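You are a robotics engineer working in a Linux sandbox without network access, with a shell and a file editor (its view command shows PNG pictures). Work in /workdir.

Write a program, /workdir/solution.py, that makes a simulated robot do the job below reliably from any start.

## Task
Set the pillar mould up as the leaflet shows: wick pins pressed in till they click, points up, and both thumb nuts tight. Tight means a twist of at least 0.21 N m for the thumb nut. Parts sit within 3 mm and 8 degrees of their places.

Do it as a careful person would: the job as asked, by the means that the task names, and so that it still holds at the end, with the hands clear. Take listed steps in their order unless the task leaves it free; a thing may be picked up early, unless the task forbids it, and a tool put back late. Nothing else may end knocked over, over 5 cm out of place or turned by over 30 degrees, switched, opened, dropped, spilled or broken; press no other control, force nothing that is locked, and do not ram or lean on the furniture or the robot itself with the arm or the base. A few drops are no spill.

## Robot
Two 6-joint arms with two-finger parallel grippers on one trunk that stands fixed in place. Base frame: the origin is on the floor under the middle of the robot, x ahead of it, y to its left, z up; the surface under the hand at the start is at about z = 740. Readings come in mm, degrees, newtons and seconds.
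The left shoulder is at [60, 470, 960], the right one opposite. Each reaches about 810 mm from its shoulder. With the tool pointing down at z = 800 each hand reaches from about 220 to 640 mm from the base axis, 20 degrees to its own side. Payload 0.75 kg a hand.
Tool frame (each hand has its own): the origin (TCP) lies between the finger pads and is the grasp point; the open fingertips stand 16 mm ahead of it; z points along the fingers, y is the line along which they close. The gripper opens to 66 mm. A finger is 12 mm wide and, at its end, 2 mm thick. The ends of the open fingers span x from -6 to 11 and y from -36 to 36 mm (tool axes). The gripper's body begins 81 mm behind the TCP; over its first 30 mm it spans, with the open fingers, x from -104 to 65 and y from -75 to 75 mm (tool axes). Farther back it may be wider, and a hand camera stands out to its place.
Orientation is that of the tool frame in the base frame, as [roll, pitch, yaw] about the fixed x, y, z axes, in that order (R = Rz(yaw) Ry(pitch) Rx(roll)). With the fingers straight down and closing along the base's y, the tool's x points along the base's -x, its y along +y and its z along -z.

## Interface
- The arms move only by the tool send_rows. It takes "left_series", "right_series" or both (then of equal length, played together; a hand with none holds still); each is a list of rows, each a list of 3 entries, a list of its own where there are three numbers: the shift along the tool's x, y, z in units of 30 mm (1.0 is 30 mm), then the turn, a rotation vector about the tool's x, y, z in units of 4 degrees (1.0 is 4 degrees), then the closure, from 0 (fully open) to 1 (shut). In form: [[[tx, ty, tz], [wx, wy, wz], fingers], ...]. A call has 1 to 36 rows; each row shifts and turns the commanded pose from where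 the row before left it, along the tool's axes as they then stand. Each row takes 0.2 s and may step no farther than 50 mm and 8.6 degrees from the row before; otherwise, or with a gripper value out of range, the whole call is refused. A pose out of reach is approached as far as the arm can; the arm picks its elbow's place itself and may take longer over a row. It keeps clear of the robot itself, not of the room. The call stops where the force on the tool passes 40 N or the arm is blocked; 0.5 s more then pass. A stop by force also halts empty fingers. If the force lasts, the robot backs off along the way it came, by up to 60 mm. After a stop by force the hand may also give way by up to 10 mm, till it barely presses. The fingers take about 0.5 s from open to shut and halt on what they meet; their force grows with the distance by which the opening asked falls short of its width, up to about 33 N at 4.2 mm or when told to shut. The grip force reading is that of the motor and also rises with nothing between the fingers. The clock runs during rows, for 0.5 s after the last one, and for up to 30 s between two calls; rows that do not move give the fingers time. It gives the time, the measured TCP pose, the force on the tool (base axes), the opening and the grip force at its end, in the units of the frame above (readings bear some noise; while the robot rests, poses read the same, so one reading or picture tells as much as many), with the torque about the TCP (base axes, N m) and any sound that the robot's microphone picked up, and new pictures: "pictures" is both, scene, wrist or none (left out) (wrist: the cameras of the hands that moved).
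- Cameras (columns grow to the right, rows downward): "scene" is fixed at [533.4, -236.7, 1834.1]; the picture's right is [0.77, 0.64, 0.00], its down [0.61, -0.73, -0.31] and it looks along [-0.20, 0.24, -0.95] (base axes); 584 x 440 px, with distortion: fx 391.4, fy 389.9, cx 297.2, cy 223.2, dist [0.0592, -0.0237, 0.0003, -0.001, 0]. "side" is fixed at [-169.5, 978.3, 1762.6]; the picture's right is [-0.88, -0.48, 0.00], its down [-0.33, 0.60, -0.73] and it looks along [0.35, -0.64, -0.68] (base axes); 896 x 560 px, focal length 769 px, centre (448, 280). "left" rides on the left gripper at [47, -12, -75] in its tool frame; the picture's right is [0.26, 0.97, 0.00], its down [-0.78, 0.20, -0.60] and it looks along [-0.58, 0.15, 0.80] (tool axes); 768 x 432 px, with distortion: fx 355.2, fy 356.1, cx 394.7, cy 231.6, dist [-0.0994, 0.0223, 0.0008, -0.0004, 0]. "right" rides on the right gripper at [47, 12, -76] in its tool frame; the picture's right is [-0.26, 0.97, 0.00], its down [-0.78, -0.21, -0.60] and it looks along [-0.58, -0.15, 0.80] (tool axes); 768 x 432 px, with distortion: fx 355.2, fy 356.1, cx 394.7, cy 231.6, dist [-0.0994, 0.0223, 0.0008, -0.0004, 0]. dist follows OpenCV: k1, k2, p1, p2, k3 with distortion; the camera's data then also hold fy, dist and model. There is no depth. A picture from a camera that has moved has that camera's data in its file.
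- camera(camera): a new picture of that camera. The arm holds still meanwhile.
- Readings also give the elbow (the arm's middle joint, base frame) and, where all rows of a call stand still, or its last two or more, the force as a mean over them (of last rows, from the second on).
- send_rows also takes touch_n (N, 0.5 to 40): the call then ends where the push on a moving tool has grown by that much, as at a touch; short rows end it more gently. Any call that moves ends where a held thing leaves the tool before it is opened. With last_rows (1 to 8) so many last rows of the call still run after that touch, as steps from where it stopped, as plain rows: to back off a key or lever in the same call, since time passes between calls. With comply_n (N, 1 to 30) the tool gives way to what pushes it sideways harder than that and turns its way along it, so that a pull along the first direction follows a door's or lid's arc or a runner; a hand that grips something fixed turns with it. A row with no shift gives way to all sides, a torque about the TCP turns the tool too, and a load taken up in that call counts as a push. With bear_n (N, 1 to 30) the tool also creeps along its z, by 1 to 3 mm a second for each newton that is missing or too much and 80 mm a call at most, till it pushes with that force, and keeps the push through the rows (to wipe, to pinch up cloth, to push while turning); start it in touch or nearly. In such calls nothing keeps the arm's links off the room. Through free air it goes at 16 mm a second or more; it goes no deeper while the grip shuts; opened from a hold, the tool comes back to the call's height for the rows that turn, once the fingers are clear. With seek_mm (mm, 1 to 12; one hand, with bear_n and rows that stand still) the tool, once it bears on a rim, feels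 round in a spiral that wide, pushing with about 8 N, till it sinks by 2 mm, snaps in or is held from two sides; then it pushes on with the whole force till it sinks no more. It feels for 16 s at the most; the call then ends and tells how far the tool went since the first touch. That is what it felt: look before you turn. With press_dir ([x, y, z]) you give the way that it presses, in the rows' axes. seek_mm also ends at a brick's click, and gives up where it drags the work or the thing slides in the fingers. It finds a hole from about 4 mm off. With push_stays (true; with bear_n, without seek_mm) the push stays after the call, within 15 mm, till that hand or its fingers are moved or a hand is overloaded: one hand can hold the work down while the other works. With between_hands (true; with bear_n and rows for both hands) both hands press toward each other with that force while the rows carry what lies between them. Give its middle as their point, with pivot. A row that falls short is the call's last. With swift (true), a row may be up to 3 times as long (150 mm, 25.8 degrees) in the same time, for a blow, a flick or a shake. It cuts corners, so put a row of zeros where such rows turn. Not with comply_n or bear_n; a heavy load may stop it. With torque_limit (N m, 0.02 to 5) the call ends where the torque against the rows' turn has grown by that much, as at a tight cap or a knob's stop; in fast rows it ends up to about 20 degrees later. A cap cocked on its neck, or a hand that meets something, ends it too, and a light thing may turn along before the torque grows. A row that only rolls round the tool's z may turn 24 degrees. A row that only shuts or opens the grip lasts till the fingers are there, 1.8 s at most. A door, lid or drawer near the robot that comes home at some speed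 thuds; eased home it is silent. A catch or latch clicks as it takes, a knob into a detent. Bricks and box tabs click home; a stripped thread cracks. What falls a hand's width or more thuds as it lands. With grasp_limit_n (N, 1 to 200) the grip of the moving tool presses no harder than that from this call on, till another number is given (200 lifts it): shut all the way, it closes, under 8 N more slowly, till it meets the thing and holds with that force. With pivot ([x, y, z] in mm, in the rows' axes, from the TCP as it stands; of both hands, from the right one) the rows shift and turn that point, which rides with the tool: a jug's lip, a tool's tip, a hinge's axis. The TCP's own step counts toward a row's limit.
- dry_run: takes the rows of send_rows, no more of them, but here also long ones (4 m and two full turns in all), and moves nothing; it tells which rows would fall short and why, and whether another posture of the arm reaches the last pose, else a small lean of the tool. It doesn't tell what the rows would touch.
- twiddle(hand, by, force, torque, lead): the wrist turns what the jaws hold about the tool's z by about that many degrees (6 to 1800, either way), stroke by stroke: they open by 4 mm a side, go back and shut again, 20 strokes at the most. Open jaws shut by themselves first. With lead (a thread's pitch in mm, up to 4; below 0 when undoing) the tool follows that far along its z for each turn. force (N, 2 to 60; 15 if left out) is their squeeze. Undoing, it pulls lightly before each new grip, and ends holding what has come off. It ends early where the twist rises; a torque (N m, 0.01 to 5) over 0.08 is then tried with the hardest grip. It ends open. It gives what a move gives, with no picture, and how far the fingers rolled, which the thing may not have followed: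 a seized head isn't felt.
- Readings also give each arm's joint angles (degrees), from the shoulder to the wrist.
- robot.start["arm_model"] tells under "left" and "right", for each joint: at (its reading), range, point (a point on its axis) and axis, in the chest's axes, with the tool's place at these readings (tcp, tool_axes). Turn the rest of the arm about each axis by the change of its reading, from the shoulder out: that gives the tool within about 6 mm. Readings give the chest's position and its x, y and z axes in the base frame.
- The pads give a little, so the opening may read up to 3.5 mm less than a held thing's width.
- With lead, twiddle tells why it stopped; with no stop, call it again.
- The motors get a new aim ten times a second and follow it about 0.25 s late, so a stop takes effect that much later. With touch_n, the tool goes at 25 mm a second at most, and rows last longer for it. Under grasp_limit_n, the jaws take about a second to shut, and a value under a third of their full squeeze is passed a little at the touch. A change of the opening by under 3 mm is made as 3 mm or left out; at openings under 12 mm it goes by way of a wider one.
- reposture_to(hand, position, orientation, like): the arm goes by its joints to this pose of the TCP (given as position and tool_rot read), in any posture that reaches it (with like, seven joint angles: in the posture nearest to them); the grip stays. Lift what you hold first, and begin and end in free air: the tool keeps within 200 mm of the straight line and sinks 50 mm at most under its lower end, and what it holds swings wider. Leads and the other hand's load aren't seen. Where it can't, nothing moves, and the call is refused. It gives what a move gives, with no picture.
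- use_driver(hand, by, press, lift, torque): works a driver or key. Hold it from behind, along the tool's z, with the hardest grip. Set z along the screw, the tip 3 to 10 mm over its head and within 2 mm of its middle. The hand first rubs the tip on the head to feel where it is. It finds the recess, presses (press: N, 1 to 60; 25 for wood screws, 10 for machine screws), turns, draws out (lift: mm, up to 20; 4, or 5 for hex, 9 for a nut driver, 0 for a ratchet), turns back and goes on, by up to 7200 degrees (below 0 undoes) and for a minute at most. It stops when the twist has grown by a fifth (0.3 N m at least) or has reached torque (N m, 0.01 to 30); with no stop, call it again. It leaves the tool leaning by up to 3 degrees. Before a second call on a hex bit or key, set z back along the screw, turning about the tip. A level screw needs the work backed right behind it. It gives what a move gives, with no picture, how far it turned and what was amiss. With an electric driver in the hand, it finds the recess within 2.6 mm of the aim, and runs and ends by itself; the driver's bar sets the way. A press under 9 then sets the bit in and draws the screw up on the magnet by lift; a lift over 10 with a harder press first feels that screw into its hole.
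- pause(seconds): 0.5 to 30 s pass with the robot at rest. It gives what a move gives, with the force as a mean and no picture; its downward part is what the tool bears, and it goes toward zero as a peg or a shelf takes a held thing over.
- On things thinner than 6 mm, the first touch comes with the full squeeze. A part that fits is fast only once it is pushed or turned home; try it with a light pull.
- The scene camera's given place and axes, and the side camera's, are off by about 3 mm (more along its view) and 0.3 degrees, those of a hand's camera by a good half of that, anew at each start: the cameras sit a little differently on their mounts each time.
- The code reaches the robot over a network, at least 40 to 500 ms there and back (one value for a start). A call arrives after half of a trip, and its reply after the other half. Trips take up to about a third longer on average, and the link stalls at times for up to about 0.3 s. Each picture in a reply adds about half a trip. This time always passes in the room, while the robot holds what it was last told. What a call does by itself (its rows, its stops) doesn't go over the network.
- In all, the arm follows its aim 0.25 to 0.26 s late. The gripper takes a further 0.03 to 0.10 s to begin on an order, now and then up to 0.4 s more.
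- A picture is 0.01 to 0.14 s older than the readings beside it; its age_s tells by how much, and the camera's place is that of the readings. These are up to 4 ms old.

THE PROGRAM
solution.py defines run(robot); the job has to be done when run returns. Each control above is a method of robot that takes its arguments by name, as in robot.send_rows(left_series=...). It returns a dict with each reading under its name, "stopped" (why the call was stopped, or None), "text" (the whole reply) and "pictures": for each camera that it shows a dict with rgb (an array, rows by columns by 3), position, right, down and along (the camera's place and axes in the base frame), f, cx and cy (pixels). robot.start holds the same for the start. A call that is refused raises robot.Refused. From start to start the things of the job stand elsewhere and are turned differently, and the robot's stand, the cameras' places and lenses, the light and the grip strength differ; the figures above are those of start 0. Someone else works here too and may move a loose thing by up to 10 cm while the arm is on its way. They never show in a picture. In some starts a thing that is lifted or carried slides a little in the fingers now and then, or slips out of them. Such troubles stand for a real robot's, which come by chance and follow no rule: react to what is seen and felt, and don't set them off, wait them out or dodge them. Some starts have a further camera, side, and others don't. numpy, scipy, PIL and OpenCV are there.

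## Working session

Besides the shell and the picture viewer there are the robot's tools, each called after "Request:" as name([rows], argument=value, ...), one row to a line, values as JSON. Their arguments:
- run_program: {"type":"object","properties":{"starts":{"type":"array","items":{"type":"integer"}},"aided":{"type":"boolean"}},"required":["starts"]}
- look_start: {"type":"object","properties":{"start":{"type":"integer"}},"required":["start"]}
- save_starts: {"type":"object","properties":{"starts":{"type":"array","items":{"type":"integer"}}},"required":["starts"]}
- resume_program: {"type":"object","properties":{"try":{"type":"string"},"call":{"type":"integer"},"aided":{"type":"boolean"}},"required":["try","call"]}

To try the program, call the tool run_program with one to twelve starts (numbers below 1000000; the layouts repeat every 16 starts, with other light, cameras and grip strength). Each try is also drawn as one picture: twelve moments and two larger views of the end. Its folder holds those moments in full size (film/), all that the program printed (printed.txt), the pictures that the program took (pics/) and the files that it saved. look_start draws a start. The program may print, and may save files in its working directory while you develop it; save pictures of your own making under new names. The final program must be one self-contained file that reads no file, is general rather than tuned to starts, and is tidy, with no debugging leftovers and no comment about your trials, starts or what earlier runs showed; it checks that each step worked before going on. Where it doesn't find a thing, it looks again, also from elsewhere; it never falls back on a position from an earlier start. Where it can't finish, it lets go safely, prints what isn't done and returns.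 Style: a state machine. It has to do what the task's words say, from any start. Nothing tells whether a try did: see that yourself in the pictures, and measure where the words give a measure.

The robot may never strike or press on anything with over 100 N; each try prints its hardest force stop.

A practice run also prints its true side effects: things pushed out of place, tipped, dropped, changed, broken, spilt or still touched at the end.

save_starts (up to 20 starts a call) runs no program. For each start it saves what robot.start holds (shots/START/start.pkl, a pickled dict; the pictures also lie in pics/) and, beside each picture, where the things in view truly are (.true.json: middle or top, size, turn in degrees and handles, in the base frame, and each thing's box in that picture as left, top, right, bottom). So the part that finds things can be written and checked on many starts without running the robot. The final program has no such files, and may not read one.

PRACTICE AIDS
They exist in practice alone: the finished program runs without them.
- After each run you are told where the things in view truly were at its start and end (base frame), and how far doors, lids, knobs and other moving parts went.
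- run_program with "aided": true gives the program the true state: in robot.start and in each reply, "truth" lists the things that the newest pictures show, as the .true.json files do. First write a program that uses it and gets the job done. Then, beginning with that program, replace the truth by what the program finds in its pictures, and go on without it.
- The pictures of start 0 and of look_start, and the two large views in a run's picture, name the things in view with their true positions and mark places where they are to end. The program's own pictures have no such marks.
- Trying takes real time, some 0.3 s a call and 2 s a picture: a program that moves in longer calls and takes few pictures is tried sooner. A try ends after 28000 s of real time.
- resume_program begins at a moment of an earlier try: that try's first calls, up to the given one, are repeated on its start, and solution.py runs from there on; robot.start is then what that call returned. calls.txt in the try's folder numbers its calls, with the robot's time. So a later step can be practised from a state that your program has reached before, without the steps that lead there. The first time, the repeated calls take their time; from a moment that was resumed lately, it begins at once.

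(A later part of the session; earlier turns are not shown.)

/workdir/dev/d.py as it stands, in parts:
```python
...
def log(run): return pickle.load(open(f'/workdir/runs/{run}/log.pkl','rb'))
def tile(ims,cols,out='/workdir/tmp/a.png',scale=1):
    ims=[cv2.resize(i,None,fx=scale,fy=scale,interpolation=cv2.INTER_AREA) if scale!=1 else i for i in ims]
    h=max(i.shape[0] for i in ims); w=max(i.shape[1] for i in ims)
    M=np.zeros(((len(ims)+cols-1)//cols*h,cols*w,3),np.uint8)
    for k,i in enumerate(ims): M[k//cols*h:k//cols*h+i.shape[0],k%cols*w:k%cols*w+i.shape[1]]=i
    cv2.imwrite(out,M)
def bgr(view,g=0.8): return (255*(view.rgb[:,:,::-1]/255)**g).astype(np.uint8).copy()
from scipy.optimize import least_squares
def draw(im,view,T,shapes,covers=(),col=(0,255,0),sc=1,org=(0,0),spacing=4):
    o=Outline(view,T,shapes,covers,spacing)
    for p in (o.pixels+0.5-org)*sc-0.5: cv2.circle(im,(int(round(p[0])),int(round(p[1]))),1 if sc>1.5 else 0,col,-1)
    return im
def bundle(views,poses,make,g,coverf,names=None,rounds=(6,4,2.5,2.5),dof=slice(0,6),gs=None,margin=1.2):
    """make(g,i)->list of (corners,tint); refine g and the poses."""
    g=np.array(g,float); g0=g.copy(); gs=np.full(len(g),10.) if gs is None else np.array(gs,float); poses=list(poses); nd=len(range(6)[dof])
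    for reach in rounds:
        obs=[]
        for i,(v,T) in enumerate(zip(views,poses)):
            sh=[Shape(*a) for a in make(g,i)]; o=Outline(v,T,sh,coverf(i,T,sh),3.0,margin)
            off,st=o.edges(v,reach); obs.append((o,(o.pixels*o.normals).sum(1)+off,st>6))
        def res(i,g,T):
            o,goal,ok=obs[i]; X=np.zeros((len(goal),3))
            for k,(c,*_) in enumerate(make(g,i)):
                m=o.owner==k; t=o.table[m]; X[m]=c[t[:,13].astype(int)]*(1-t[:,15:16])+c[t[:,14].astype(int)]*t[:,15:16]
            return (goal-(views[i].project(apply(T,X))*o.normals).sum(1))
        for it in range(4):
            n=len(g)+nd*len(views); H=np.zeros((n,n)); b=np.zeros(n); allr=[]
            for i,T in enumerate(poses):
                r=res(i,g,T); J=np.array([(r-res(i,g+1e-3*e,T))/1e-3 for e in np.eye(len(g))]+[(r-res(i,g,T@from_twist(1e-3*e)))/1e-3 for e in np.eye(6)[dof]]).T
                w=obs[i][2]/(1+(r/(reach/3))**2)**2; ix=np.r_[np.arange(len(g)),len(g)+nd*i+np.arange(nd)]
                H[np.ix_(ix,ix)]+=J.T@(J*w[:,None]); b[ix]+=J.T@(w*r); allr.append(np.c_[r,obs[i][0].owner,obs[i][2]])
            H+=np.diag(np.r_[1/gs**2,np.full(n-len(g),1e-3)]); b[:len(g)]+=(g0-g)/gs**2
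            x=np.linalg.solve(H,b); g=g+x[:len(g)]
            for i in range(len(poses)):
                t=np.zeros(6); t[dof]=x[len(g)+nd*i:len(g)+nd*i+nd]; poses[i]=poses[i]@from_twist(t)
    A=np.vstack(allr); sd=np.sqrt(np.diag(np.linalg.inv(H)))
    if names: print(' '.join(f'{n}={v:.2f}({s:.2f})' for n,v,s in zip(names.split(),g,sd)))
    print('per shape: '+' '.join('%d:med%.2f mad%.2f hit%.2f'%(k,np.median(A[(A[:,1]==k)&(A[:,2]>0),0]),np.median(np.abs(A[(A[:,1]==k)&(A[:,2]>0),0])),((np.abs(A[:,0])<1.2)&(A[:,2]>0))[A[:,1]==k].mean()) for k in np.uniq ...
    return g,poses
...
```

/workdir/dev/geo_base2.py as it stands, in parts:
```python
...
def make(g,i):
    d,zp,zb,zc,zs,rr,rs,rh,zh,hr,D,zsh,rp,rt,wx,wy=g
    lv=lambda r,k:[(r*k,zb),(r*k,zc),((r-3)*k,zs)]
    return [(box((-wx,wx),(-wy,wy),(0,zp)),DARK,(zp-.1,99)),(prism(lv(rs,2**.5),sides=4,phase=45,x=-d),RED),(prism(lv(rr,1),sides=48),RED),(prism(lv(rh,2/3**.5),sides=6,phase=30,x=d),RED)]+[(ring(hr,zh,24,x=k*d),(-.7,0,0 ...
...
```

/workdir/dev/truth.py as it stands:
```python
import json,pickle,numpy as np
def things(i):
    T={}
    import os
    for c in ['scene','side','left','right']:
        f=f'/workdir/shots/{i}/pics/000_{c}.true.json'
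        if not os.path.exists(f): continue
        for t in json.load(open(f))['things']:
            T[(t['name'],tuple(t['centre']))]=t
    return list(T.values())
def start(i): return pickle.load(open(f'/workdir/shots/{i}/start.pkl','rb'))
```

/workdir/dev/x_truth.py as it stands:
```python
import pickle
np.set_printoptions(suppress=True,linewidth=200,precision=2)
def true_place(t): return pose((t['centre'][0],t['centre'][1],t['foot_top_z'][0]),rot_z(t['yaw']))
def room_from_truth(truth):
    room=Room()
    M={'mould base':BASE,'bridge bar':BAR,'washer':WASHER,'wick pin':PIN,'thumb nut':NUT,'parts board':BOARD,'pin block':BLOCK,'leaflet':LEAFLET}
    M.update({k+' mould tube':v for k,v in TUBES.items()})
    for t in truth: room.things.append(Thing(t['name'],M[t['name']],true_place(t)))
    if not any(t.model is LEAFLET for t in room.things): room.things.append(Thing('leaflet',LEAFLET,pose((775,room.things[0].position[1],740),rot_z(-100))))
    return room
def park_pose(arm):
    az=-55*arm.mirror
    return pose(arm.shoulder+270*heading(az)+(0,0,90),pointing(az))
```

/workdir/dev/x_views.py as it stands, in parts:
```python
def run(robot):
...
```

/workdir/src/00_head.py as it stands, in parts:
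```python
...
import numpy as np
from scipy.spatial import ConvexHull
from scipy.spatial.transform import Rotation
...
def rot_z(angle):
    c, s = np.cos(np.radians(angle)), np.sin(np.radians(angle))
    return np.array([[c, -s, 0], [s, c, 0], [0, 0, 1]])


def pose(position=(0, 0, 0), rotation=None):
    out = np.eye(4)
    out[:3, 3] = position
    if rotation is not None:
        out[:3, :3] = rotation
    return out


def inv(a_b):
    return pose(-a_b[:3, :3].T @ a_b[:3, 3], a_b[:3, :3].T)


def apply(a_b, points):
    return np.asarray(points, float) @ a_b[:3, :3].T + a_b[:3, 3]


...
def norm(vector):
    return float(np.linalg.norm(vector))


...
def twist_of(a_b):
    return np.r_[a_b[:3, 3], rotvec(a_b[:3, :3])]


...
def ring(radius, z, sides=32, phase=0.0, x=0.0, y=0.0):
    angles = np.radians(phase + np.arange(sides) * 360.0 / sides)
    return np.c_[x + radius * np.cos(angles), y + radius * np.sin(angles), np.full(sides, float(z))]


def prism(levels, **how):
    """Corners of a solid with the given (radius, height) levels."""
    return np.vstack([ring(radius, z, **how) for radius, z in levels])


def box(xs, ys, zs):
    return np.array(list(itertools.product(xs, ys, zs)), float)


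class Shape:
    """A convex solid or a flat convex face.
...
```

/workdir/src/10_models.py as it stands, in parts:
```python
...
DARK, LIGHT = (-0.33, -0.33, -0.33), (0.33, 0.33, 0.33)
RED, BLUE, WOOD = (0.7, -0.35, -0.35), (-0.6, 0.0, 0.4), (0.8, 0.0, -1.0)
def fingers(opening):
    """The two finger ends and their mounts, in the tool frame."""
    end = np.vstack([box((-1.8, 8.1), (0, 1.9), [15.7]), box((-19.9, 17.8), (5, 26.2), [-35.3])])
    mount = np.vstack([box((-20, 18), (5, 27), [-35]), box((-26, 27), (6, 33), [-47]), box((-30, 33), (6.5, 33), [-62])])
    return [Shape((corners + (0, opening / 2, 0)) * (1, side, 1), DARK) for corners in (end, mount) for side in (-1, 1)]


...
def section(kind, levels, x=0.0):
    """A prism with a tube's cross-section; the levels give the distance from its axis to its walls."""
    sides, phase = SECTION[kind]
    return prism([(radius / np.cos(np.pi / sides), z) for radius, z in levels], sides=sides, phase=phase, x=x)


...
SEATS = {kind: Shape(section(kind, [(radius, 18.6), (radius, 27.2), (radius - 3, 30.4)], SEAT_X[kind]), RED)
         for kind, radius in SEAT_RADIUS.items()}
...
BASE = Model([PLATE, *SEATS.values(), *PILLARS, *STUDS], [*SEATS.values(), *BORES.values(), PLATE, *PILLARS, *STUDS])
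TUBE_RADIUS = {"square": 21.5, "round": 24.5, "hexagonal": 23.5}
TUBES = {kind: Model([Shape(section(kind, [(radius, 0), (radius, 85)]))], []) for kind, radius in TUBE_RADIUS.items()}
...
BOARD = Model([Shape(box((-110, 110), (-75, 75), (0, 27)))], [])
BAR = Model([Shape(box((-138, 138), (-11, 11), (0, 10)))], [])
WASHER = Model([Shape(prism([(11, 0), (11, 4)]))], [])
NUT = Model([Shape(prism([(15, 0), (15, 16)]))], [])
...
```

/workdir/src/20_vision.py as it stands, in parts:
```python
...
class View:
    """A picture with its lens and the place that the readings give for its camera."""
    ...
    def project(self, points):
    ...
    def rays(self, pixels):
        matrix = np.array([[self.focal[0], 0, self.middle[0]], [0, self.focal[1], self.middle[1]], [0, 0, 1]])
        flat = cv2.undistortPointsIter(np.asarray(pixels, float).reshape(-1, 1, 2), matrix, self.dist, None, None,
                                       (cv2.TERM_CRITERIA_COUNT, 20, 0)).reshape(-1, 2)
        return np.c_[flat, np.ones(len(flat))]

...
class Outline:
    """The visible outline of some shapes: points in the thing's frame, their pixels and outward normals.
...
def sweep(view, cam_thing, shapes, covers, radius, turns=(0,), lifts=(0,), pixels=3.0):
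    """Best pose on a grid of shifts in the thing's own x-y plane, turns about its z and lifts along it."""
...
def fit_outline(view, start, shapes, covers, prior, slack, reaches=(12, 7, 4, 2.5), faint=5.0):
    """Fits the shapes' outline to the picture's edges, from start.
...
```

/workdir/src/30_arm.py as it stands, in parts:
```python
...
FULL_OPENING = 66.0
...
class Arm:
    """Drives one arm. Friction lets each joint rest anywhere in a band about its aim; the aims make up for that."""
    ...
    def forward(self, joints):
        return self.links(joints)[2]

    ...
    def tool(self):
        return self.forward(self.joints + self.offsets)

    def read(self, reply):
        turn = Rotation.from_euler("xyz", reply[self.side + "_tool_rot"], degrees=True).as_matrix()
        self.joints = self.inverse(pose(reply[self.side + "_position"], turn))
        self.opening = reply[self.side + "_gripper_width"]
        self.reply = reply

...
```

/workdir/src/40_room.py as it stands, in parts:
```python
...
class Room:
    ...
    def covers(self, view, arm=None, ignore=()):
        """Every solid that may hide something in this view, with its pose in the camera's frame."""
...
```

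View /workdir/tmp/a.png

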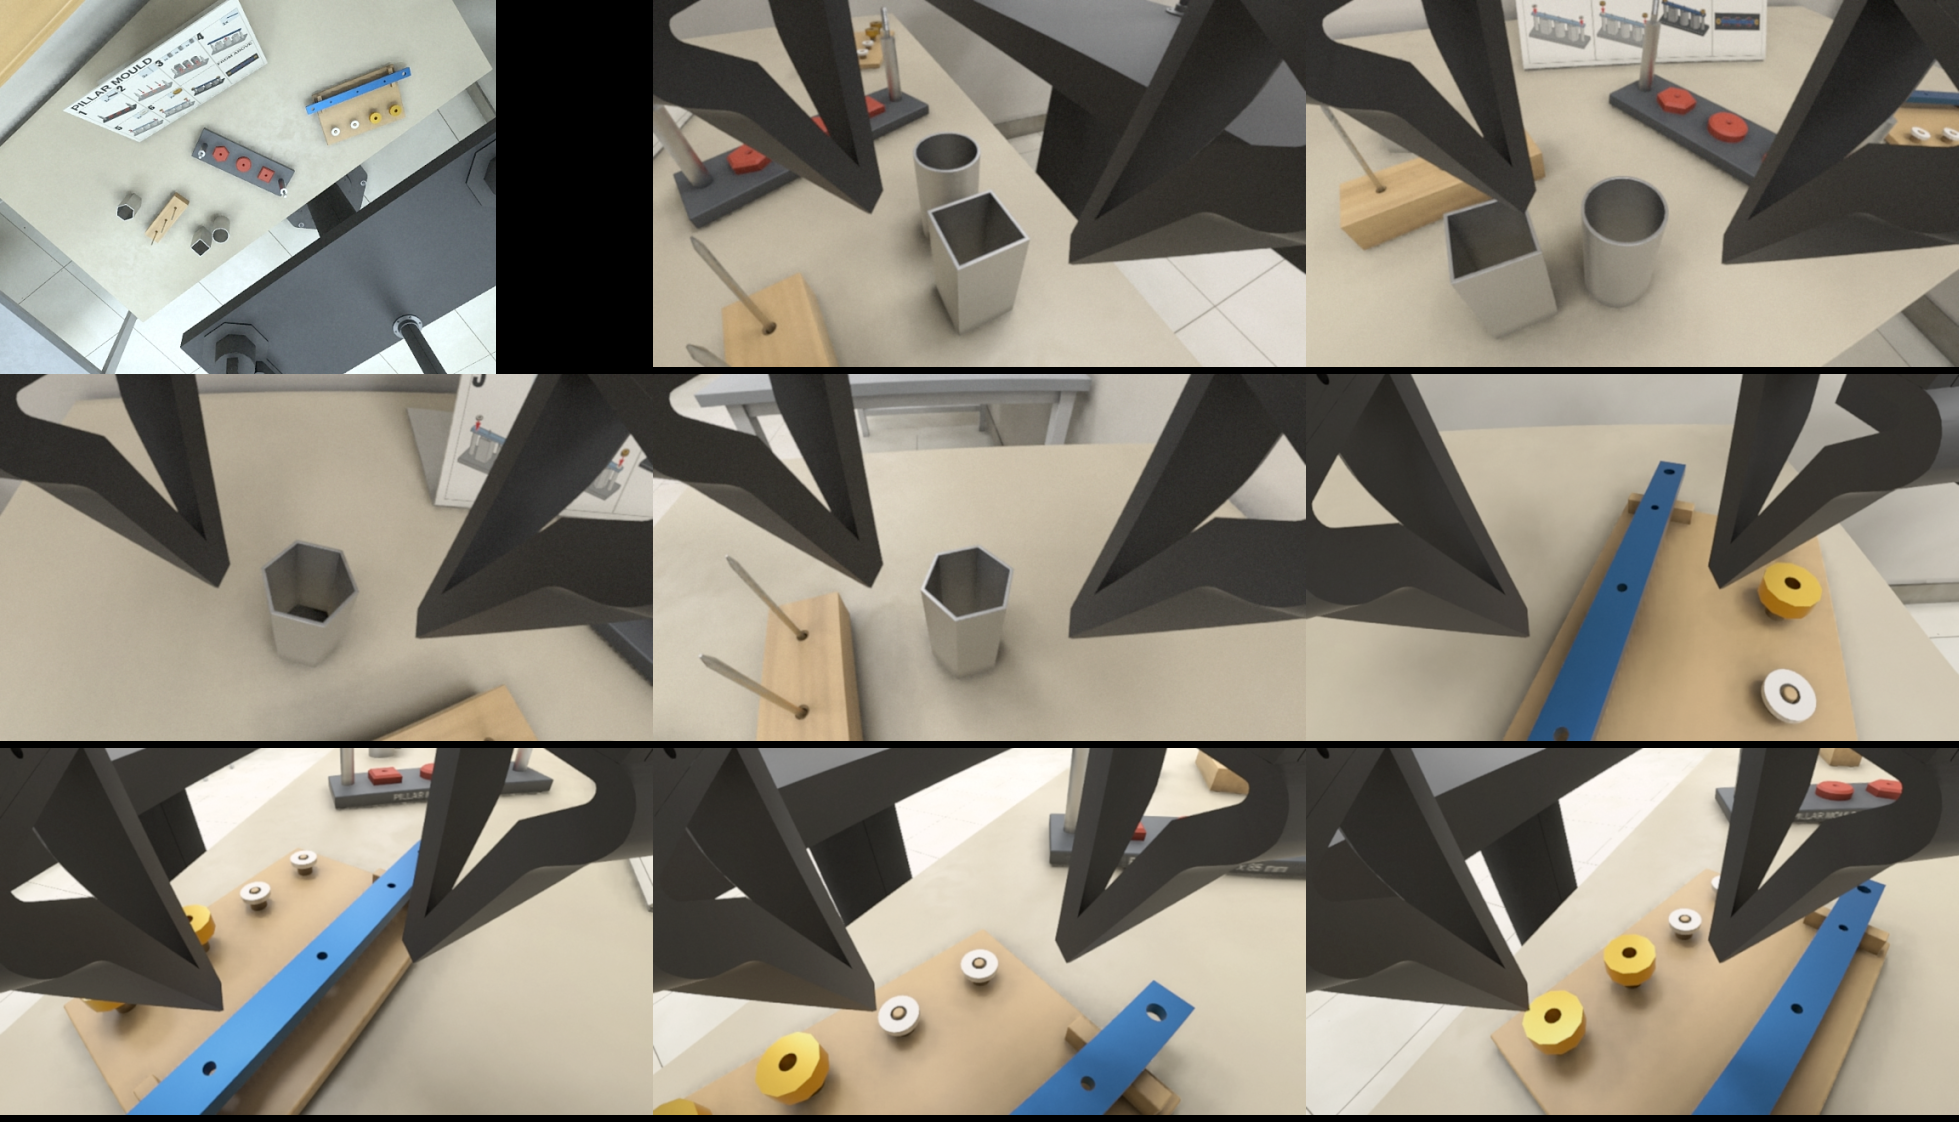

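```bash
cd /workdir && python3 - <<'EOF'
s=open('src/00_head.py').read()
s=s.replace("from scipy.spatial import ConvexHull","from scipy.optimize import least_squares\nfrom scipy.spatial import ConvexHull")
open('src/00_head.py','w').write(s)
EOF
cat > src/50_calibrate.py <<'EOF'


# ---------------------------------------------------------------- calibration

OFFSET_SPREAD = np.array([1.0, 1.0, 1.0, 3.0, 2.0, 2.0])


def fit_mount(view, mount):
    """The camera's pose in the tool, corrected so that the open fingers stand where the picture shows them."""
    cam_tool, parts = inv(mount), fingers(FULL_OPENING)
    start = sweep(view, cam_tool, parts[:2], [(cam_tool, part) for part in parts[2:]], 7)
    return fit_outline(view, start, parts[:2], [(start, part) for part in parts[2:]], cam_tool,
                       (3, 3, 3, 0.01, 0.01, 0.01), (20, 12, 7, 4, 2.5))


def solve_offsets(arm, sightings, rough):
    """Joint offsets that make all sightings (joints, fit) of a thing agree, and that thing's place."""
    floor = np.diag([0.4, 0.4, 0.4, 0.1, 0.1, 0.1]) ** 2
    weights = [np.linalg.cholesky(np.linalg.inv(fit.spread + floor)).T for _, fit in sightings]

    def place(values):
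        return rough @ pose(values[6:9], rot_z(values[9]))

    def misses(values):
        seen = [arm.forward(joints + values[:6]) @ arm.mount @ fit.pose for joints, fit in sightings]
        return np.concatenate([weight @ twist_of(inv(one) @ place(values)) for weight, one in zip(weights, seen)]
                              + [values / np.r_[OFFSET_SPREAD, 5, 5, 1.5, 1.5]])

    values = least_squares(misses, np.r_[arm.offsets, np.zeros(4)], loss="soft_l1", f_scale=2).x
    return values[:6], place(values)
EOF
cat > dev/cal.py <<'EOF'
from d import *
exec(open('/workdir/dev/x_truth.py').read())
from truth import things,start
class R0:
    def __init__(s): s.start=start(0)
def calibrated(run,verbose=False):
    L=log(run); n=int(run.split('start')[1])%16
    room=room_from_truth(list({(t['name'],tuple(t['centre'])):t for t in things(n)+things(n+16)}.values())); base=[t for t in room.things if t.model is BASE][0]; true=base.place.copy(); out=[]
    for side in ('left','right'):
        A=Arm(R0(),side); M=[l for l in L if l.get('side')==side]
        if not M: continue
        fits=[fit_mount(View(l['pic']),M[0]['mount']) for l in M[:5]]
        A.mount=inv(pose(np.median([f.pose[:3,3] for f in fits],0),fits[0].pose[:3,:3])); S=[]; base.place=true
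        for l in M:
            if l['tag']!='mould base': continue
            v=View(l['pic']); A.joints=l['q']; v.place=A.tool@A.mount; T0=inv(v.place)@base.place
            T=sweep(v,T0,list(SEATS.values()),room.covers(v,A),35 if not S else 15); base.place=v.place@T
            f=fit_outline(v,T,BASE.marks,room.covers(v,A),T0,(30,30,10,3,3,3),(20,12,7,4)); base.place=v.place@f.pose
            f=fit_outline(v,f.pose,BASE.marks,room.covers(v,A),T0,(30,30,10,3,3,3),(4,2.5))
            S.append((A.joints,f)); A.offsets,base.place=solve_offsets(A,S,true)
            if verbose: print(side,'%.2f'%f.share,f.count,'innov',twist_of(inv(T0)@f.pose),'off',A.offsets,'base',twist_of(inv(true)@base.place)[[0,1,2,5]])
        for l in M:
            v=View(l['pic']); A.joints=l['q']; v.place=A.tool@A.mount; out.append((l['tag'],v,A))
    return room,out
if __name__=='__main__':
    for r in sys.argv[1:]: calibrated(r,True)
EOF
cd dev && time python3 cal.py 012_start3 012_start10
```

```text
left 0.93 386 innov [17.25 -2.83 -2.79  0.78 -2.91  5.62] off [-0.68 -0.07  0.12  2.86  0.79 -4.08] base [-2.42 -3.11 -0.01  2.05]
left 0.95 275 innov [ 0.48  1.85 -0.3   0.09  0.26 -0.17] off [-0.87  0.14 -0.29  2.86  1.07 -5.51] base [-2.34 -1.46  0.12  0.74]
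left 0.98 233 innov [ 0.94  0.24  0.31 -0.11 -0.21  0.09] off [-0.89  0.11 -0.21  2.89  1.07 -5.68] base [-2.44 -1.03  0.11  0.6 ]
left 0.99 322 innov [ 1.5   0.4   0.34  0.1  -0.41  0.17] off [-0.94  0.25 -0.26  3.02  0.97 -5.83] base [-2.24 -1.58 -0.62  0.57]
left 0.99 397 innov [ 1.01  1.09  0.13  0.16 -0.26  0.06] off [-1.    0.28 -0.16  3.12  0.8  -6.08] base [-2.1  -1.79 -1.19  0.43]
left 0.99 366 innov [ 0.44  0.52  0.13  0.28 -0.08 -0.07] off [-0.97  0.25 -0.14  3.1   0.74 -5.97] base [-1.97 -2.07 -0.85  0.47]
right 0.93 312 innov [-1.67 20.5   3.31  2.14 -1.59  1.31] off [-1.01 -0.04  0.21  0.78  1.61 -2.03] base [-2.69  0.45 -0.16  0.33]
right 0.95 298 innov [ 1.87 -1.01  1.41  0.44 -0.39 -0.23] off [-0.74  0.11 -0.02  0.8   2.27 -1.64] base [-5.53 -0.72 -0.11 -0.11]
right 0.97 372 innov [ 0.89 -0.28 -0.77  0.09  0.14 -0.06] off [-0.76  0.06 -0.01  0.79  2.24 -1.88] base [-4.68 -0.57  0.26  0.09]
right 0.94 338 innov [-0.61  0.04 -0.12 -0.03  0.17 -0.  ] off [-0.78  0.05 -0.02  0.8   2.21 -1.91] base [-4.59 -0.49  0.48  0.08]
right 0.94 258 innov [ 0.07 -0.02 -0.11 -0.14 -0.11 -0.09] off [-0.78  0.04 -0.02  0.81  2.22 -1.89] base [-4.69 -0.5   0.44  0.06]
right 1.00 164 innov [-0.06 -0.44  0.31  0.47 -0.22 -0.55] off [-0.76  0.03  0.01  0.79  2.22 -1.82] base [-4.87 -0.57  0.44  0.02]
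left 0.42 132 innov [ 12.72  -5.15 -11.56   2.98  -1.95  -0.79] off [-0.43 -1.8  -0.48 -1.72  1.93  5.3 ] base [ 0.86 -4.55 -0.51  1.73]
left 0.94 346 innov [-26.78  14.    10.17   1.76   4.74   0.02] off [-0.67  0.12 -0.6   3.58  0.77  4.26] base [5.89 3.77 1.1  2.21]
left 0.99 365 innov [ 0.34 -0.78  0.44  0.   -0.46 -0.26] off [-0.7   0.03 -0.54  3.42  0.99  4.05] base [4.73 2.06 1.13 1.88]
left 0.97 234 innov [-2.26 -1.62  0.76  0.14  0.04  0.05] off [-0.73  0.18 -0.38  3.46  0.7   3.76] base [ 4.56  1.98 -0.89  1.67]
left 0.97 259 innov [ 0.68 -2.6   1.07  0.43 -0.44 -0.19] off [-0.94  0.22 -0.47  3.53  1.02  2.96] base [ 3.63  0.44 -0.92  1.08]
left 0.99 196 innov [-1.21  0.17 -1.2   0.81 -0.33 -0.09] off [-1.03  0.14 -0.28  3.54  0.99  2.49] base [ 3.05 -0.16 -1.39  0.68]
right 0.99 275 innov [  5.15  -3.82 -11.06  -1.47   1.08  -1.89] off [ 0.26 -0.42 -0.19 -1.04  0.7  -2.29] base [ 2.18 -0.1  -0.22  0.14]
right 0.99 389 innov [-2.6  -0.95  3.57 -0.22  0.58 -0.04] off [ 0.77 -0.68  0.9  -1.76  0.81 -0.31] base [ 8.13 -1.95 -0.51 -1.15]
right 0.96 372 innov [-0.06 -0.52  0.83 -0.19 -0.05 -0.19] off [ 0.81 -0.62  0.83 -1.89  0.8  -0.26] base [ 7.65 -1.82 -0.07 -1.21]
right 0.98 444 innov [-2.67  0.09  1.45 -0.11  0.08 -0.1 ] off [ 0.86 -0.5   0.68 -2.03  0.83 -0.35] base [ 6.69 -1.42  0.36 -1.08]
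right 0.76 348 innov [-2.57  0.51  2.93  0.08 -0.21 -0.03] off [ 0.83 -0.14  0.09 -2.11  1.02 -0.74] base [ 4.44 -0.55  0.7  -0.74]
right 0.97 350 innov [-3.64 -0.13  1.87 -0.37  0.09 -0.18] off [ 0.84  0.42 -0.75 -2.3   1.21 -1.09] base [ 1.46  0.83  0.5  -0.39]
real	0m3.216s
user	0m3.185s
sys	0m0.197s
```

```bash
cd /workdir/dev && sed -i 's/nd=len(range(6)\[dof\])/nd=len(np.arange(6)[dof])/' d.py && sed -i 's/35 if not S else 15)/55 if not S else 15,(-5,0,5) if not S else (0,))/' cal.py && sed -i 's/OFFSET_SPREAD = .*/OFFSET_SPREAD = np.array([1.0, 0.5, 0.5, 3.0, 2.0, 4.0])/' ../src/50_calibrate.py && cat > geo_parts.py <<'EOF'
from cal import *
ims=[]
for run in ('012_start3','012_start10'):
    room,V=calibrated(run)
    def job(name,make,g,names,seed,tags=None,gs=None,h=60,show=1,w=70):
        vs=[];Ts=[];cv=[]
        for tag,v,A in V:
            if tag not in (tags or [name]): continue
            for th in room.things:
                if th.name!=name: continue
                T=inv(v.place)@th.place; sh=[Shape(*a) for a in make(g,0)]; c=room.covers(v,A,[th]+[t for t in room.things if t.model is BOARD])
                if norm(T[:3,3])>330 or len(Outline(v,T,[sh[seed]],c).points)<25: continue
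                T=sweep(v,T,[sh[seed]],c,6,pixels=2); f=fit_outline(v,T,[sh[seed]],c,T,(5,5,.01,.01,.01,3),(7,4,4))
                vs.append(v);Ts.append(f.pose);cv.append(c)
        print(run,name,len(vs))
        if not vs: return
        g,Ts=bundle(vs,Ts,make,g,lambda i,T,sh:cv[i],names,dof=[0,1,5],gs=gs,rounds=(4,2.5,2.5))
        if run.endswith('3'):
          for k in range(show):
            v,T=vs[-1-k],Ts[-1-k]; c=np.clip(v.project(apply(T,(0,0,h))).astype(int)-w,0,v.size-2*w); sc=420/(2*w)
            im=cv2.resize(bgr(v)[c[1]:c[1]+2*w,c[0]:c[0]+2*w],None,fx=sc,fy=sc,interpolation=cv2.INTER_CUBIC)
            ims.append(draw(im,v,T,[Shape(*a) for a in make(g,0)],cv[-1-k],sc=sc,org=c,spacing=7)[::-1,::-1])
    for kind,r in TUBE_RADIUS.items():
        job(kind+' mould tube',lambda g,i:[(section(kind,[(g[0],85)]),DARK),(section(kind,[(g[1],0),(g[1],85)]),None)],[r-2,r],'in out',0)
    job('washer',lambda g,i:[(ring(g[0],4),(0,0,1)),(ring(g[1],4),DARK)],[11,4.5],'out in',0,['washer','thumb nut'],h=2,w=40)
    job('thumb nut',lambda g,i:[(prism([(g[0],0),(g[0],16)]),(.5,.5,-1)),(ring(g[1],16),DARK),(ring(g[2],16),(.5,.5,-.3))],[14.8,4.2,14.8],'out in top',0,['washer','thumb nut'],h=8,w=50)
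    job('bridge bar',lambda g,i:[(box((-g[0],g[0]),(-g[1],g[1]),(0,10)),BLUE)]+[(ring(g[2],10,x=x),DARK) for x in (-72,0,72)]+[(ring(g[3],10,x=x),None) for x in (-122,122)],[138,11,2.7,4.6],'len w small big',0,['bridge bar','washer','thumb nut'],h=5,w=100)
    job('pin block',lambda g,i:[(box((-g[0],g[0]),(-g[1],g[1]),(0,34)),WOOD)]+[(ring(g[2],34,x=x*g[3]),DARK) for x in (-1,0,1)],[80,25,3,50],'len w hole pitch',0,[k+' mould tube' for k in TUBES],h=30,w=100)
tile(ims,4)
b=[t for t in room.things if t.model is BOARD][0]
for n in range(16):
    r=room_from_truth(things(n)+things(n+16)); b=[t for t in r.things if t.model is BOARD][0]
    if n<3: print([ (t.name[:3],)+tuple(apply(inv(b.place),t.position).round(1).tolist()) for t in r.things[:14] if t.model in (BAR,WASHER,NUT)])
EOF
rm -f ../tmp/a.png; python3 geo_parts.py
```

```text
012_start3 square mould tube 3
in=19.33(0.03) out=21.24(0.03)
per shape: 0:med-0.00 mad0.12 hit1.00 1:med0.04 mad0.26 hit0.84
012_start3 round mould tube 3
in=22.33(0.04) out=24.27(0.04)
per shape: 0:med-0.01 mad0.15 hit1.00 1:med0.01 mad0.38 hit0.81
012_start3 hexagonal mould tube 3
in=21.28(0.03) out=23.22(0.04)
per shape: 0:med0.01 mad0.16 hit1.00 1:med-0.04 mad0.47 hit0.70
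012_start3 washer 8
out=11.14(0.03) in=4.43(0.04)
per shape: 0:med-0.00 mad0.07 hit0.95 1:med0.00 mad0.07 hit1.00
012_start3 thumb nut 14
out=14.72(0.03) in=4.17(0.04) top=14.83(0.03)
per shape: 0:med-0.03 mad0.27 hit0.59 1:med-0.01 mad0.09 hit0.82 2:med-0.02 mad0.24 hit0.62
012_start3 bridge bar 10
len=137.99(0.10) w=10.97(0.01) small=2.69(0.04) big=4.49(0.07)
per shape: 0:med-0.05 mad0.14 hit0.95 1:med0.03 mad0.18 hit0.91 2:med-0.06 mad0.17 hit0.75 3:med-0.21 mad0.34 hit0.57 4:med0.06 mad0.26 hit0.96 5:med-0.20 mad0.26 hit0.81
012_start3 pin block 7
len=79.69(0.08) w=24.52(0.05) hole=3.97(0.11) pitch=50.00(0.21)
per shape: 0:med-0.04 mad0.23 hit0.93 1:med0.04 mad0.27 hit0.95 2:med0.14 mad0.25 hit1.00 3:med-0.22 mad0.28 hit1.00
012_start10 square mould tube 3
in=19.39(0.03) out=21.48(0.04)
per shape: 0:med-0.02 mad0.15 hit1.00 1:med0.00 mad0.34 hit0.64
012_start10 round mould tube 3
in=22.29(0.04) out=24.41(0.05)
per shape: 0:med0.00 mad0.17 hit1.00 1:med0.00 mad0.32 hit0.69
012_start10 hexagonal mould tube 2
in=21.03(0.08) out=23.15(0.06)
per shape: 0:med-0.00 mad0.22 hit0.80 1:med-0.06 mad0.40 hit0.71
012_start10 washer 8
out=11.19(0.02) in=4.47(0.04)
per shape: 0:med-0.01 mad0.08 hit0.98 1:med0.00 mad0.08 hit1.00
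012_start10 thumb nut 13
out=14.89(0.04) in=4.23(0.05) top=14.95(0.03)
per shape: 0:med-0.03 mad0.29 hit0.59 1:med-0.02 mad0.19 hit0.53 2:med0.02 mad0.33 hit0.44
012_start10 bridge bar 10
len=138.32(0.12) w=11.07(0.02) small=2.76(0.06) big=4.63(0.07)
per shape: 0:med-0.02 mad0.09 hit0.88 1:med-0.73 mad1.07 hit0.37 2:med0.05 mad0.60 hit0.64 3:med-0.03 mad0.33 hit0.62 4:med-0.18 mad0.20 hit0.88 5:med0.06 mad0.27 hit1.00
012_start10 pin block 3
len=78.99(0.17) w=24.04(0.08) hole=4.41(0.15) pitch=49.66(0.27)
per shape: 0:med-0.01 mad0.11 hit0.90 1:med-0.10 mad0.25 hit0.82 2:med0.10 mad0.37 hit0.67 3:med0.10 mad0.15 hit1.00
[('bri', -0.9, 44.9, 26.0), ('was', -81.8, -40.6, 22.0), ('was', -27.0, -40.0, 22.0), ('thu', 26.9, -39.8, 22.0), ('thu', 80.7, -39.6, 22.0)]
[('bri', 0.3, 44.3, 26.0), ('was', -80.3, -40.8, 22.0), ('was', -26.6, -40.0, 22.0), ('thu', 27.5, -40.1, 22.0), ('thu', 81.7, -40.3, 22.0)]
[('bri', 0.3, 45.3, 26.0), ('was', -81.3, -39.7, 22.0), ('was', -27.0, -40.0, 22.0), ('thu', 27.4, -40.4, 22.0), ('thu', 80.7, -40.8, 22.0)]
```

View /workdir/tmp/a.png

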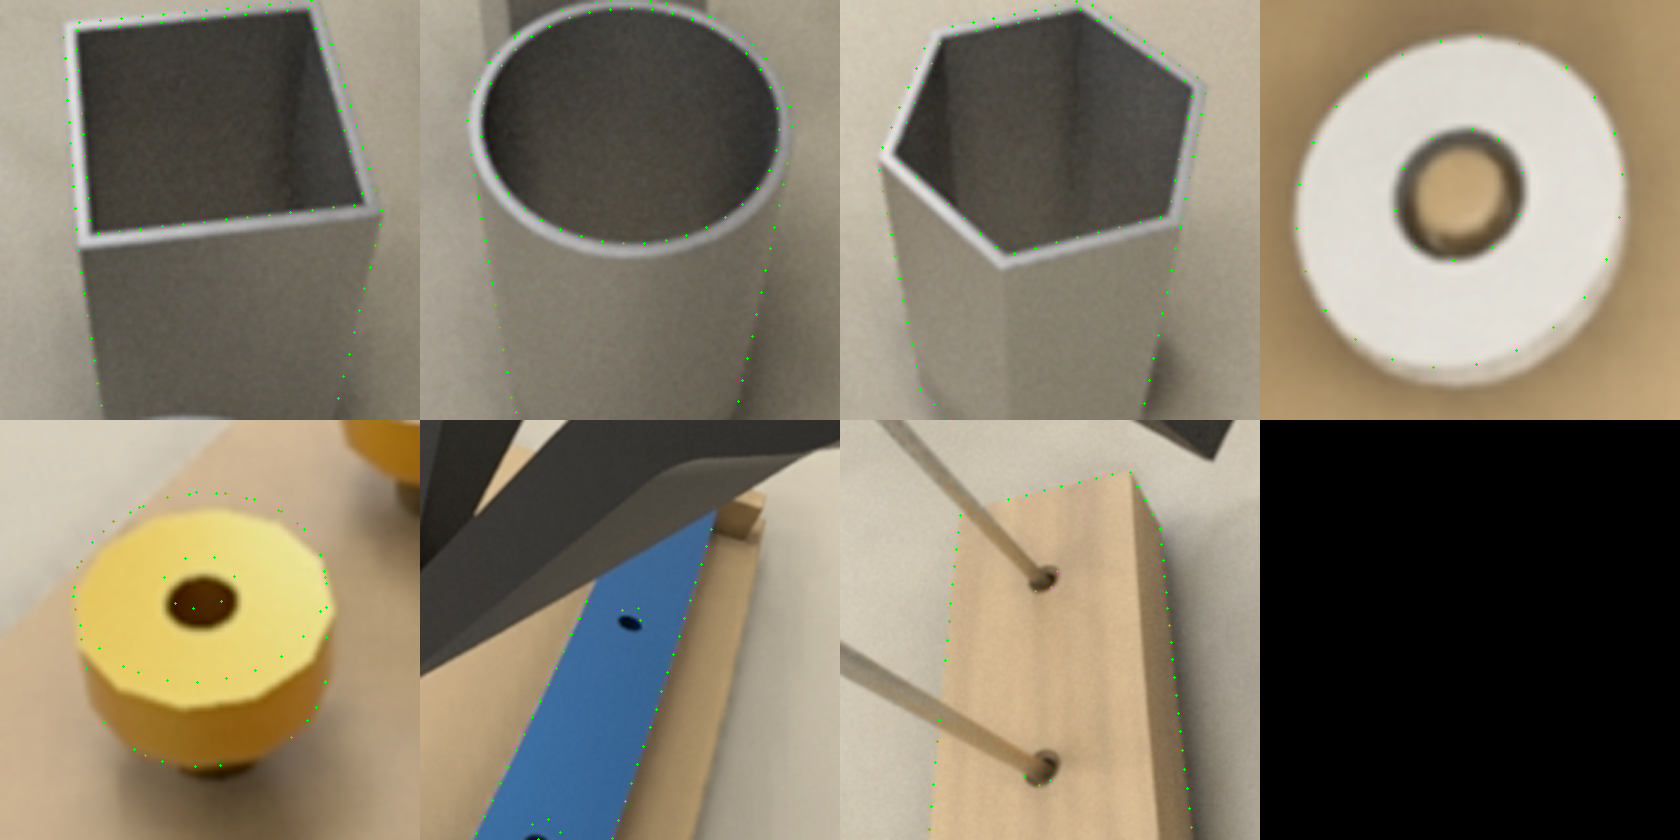

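```bash
cd /workdir/dev && python3 - <<'EOF'
s=open('geo_parts.py').read()
a=s.index("    for kind,r in TUBE_RADIUS"); 
s=s[:a].replace("[sh[seed]]","sh[:seed]")+'''    job('thumb nut',lambda g,i:[(ring(g[1],16),DARK),(ring(g[0],16),(.5,.5,-.3)),(prism([(g[0],g[2]),(g[0],16)]),(.5,.5,-1))],[14.8,4.2,6],'out in low',2,['washer','thumb nut','bridge bar'],h=8,w=45,show=2)
    job('parts board',lambda g,i:[(box((-g[0],g[0]),(-g[1],g[1]),(0,g[2])),WOOD)],[110,75,12],'len w h',1,['washer','thumb nut','bridge bar'],h=8,w=200,show=1)
    if run.endswith('3'):
        v=V[14][1]; ims.append(cv2.resize(bgr(v)[130:230,600:700],None,fx=4.2,fy=4.2,interpolation=cv2.INTER_CUBIC)[::-1,::-1])
        b=[t for t in room.things if t.model is BOARD][0]; v=V[21][1]; T=inv(b.place)@v.place
        for px in [(1630-1306,495-374),(1693-1306,503-374),(1693-1306,512-374),(1628-1306,503-374)]:
            r=T[:3,:3]@v.rays([(767-px[0]/.85,431-px[1]/.85)])[0]; print(T[:3,3]+r*(26-T[2,3])/r[2])
tile(ims,4)
'''
open('geo2.py','w').write(s)
EOF
rm -f ../tmp/a.png; python3 geo2.py
```

```text
012_start3 thumb nut 16
out=14.79(0.02) in=4.15(0.04) low=4.95(0.07)
per shape: 0:med-0.02 mad0.11 hit1.00 1:med0.07 mad0.21 hit0.82 2:med-0.08 mad0.23 hit0.94
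012_start3 parts board 10
len=111.46(0.43) w=75.85(0.28) h=9.72(0.56)
per shape: 0:med0.01 mad0.10 hit0.90
[99.2  64.11 26.  ]
[103.27  16.01  26.  ]
[92.23 14.43 26.  ]
[88.72 62.48 26.  ]
012_start10 thumb nut 14
out=14.93(0.02) in=4.21(0.04) low=4.90(0.08)
per shape: 0:med-0.02 mad0.12 hit1.00 1:med0.12 mad0.27 hit0.79 2:med-0.06 mad0.33 hit0.91
012_start10 parts board 10
len=112.17(0.58) w=76.15(0.36) h=9.85(0.73)
per shape: 0:med0.01 mad0.11 hit0.95
```

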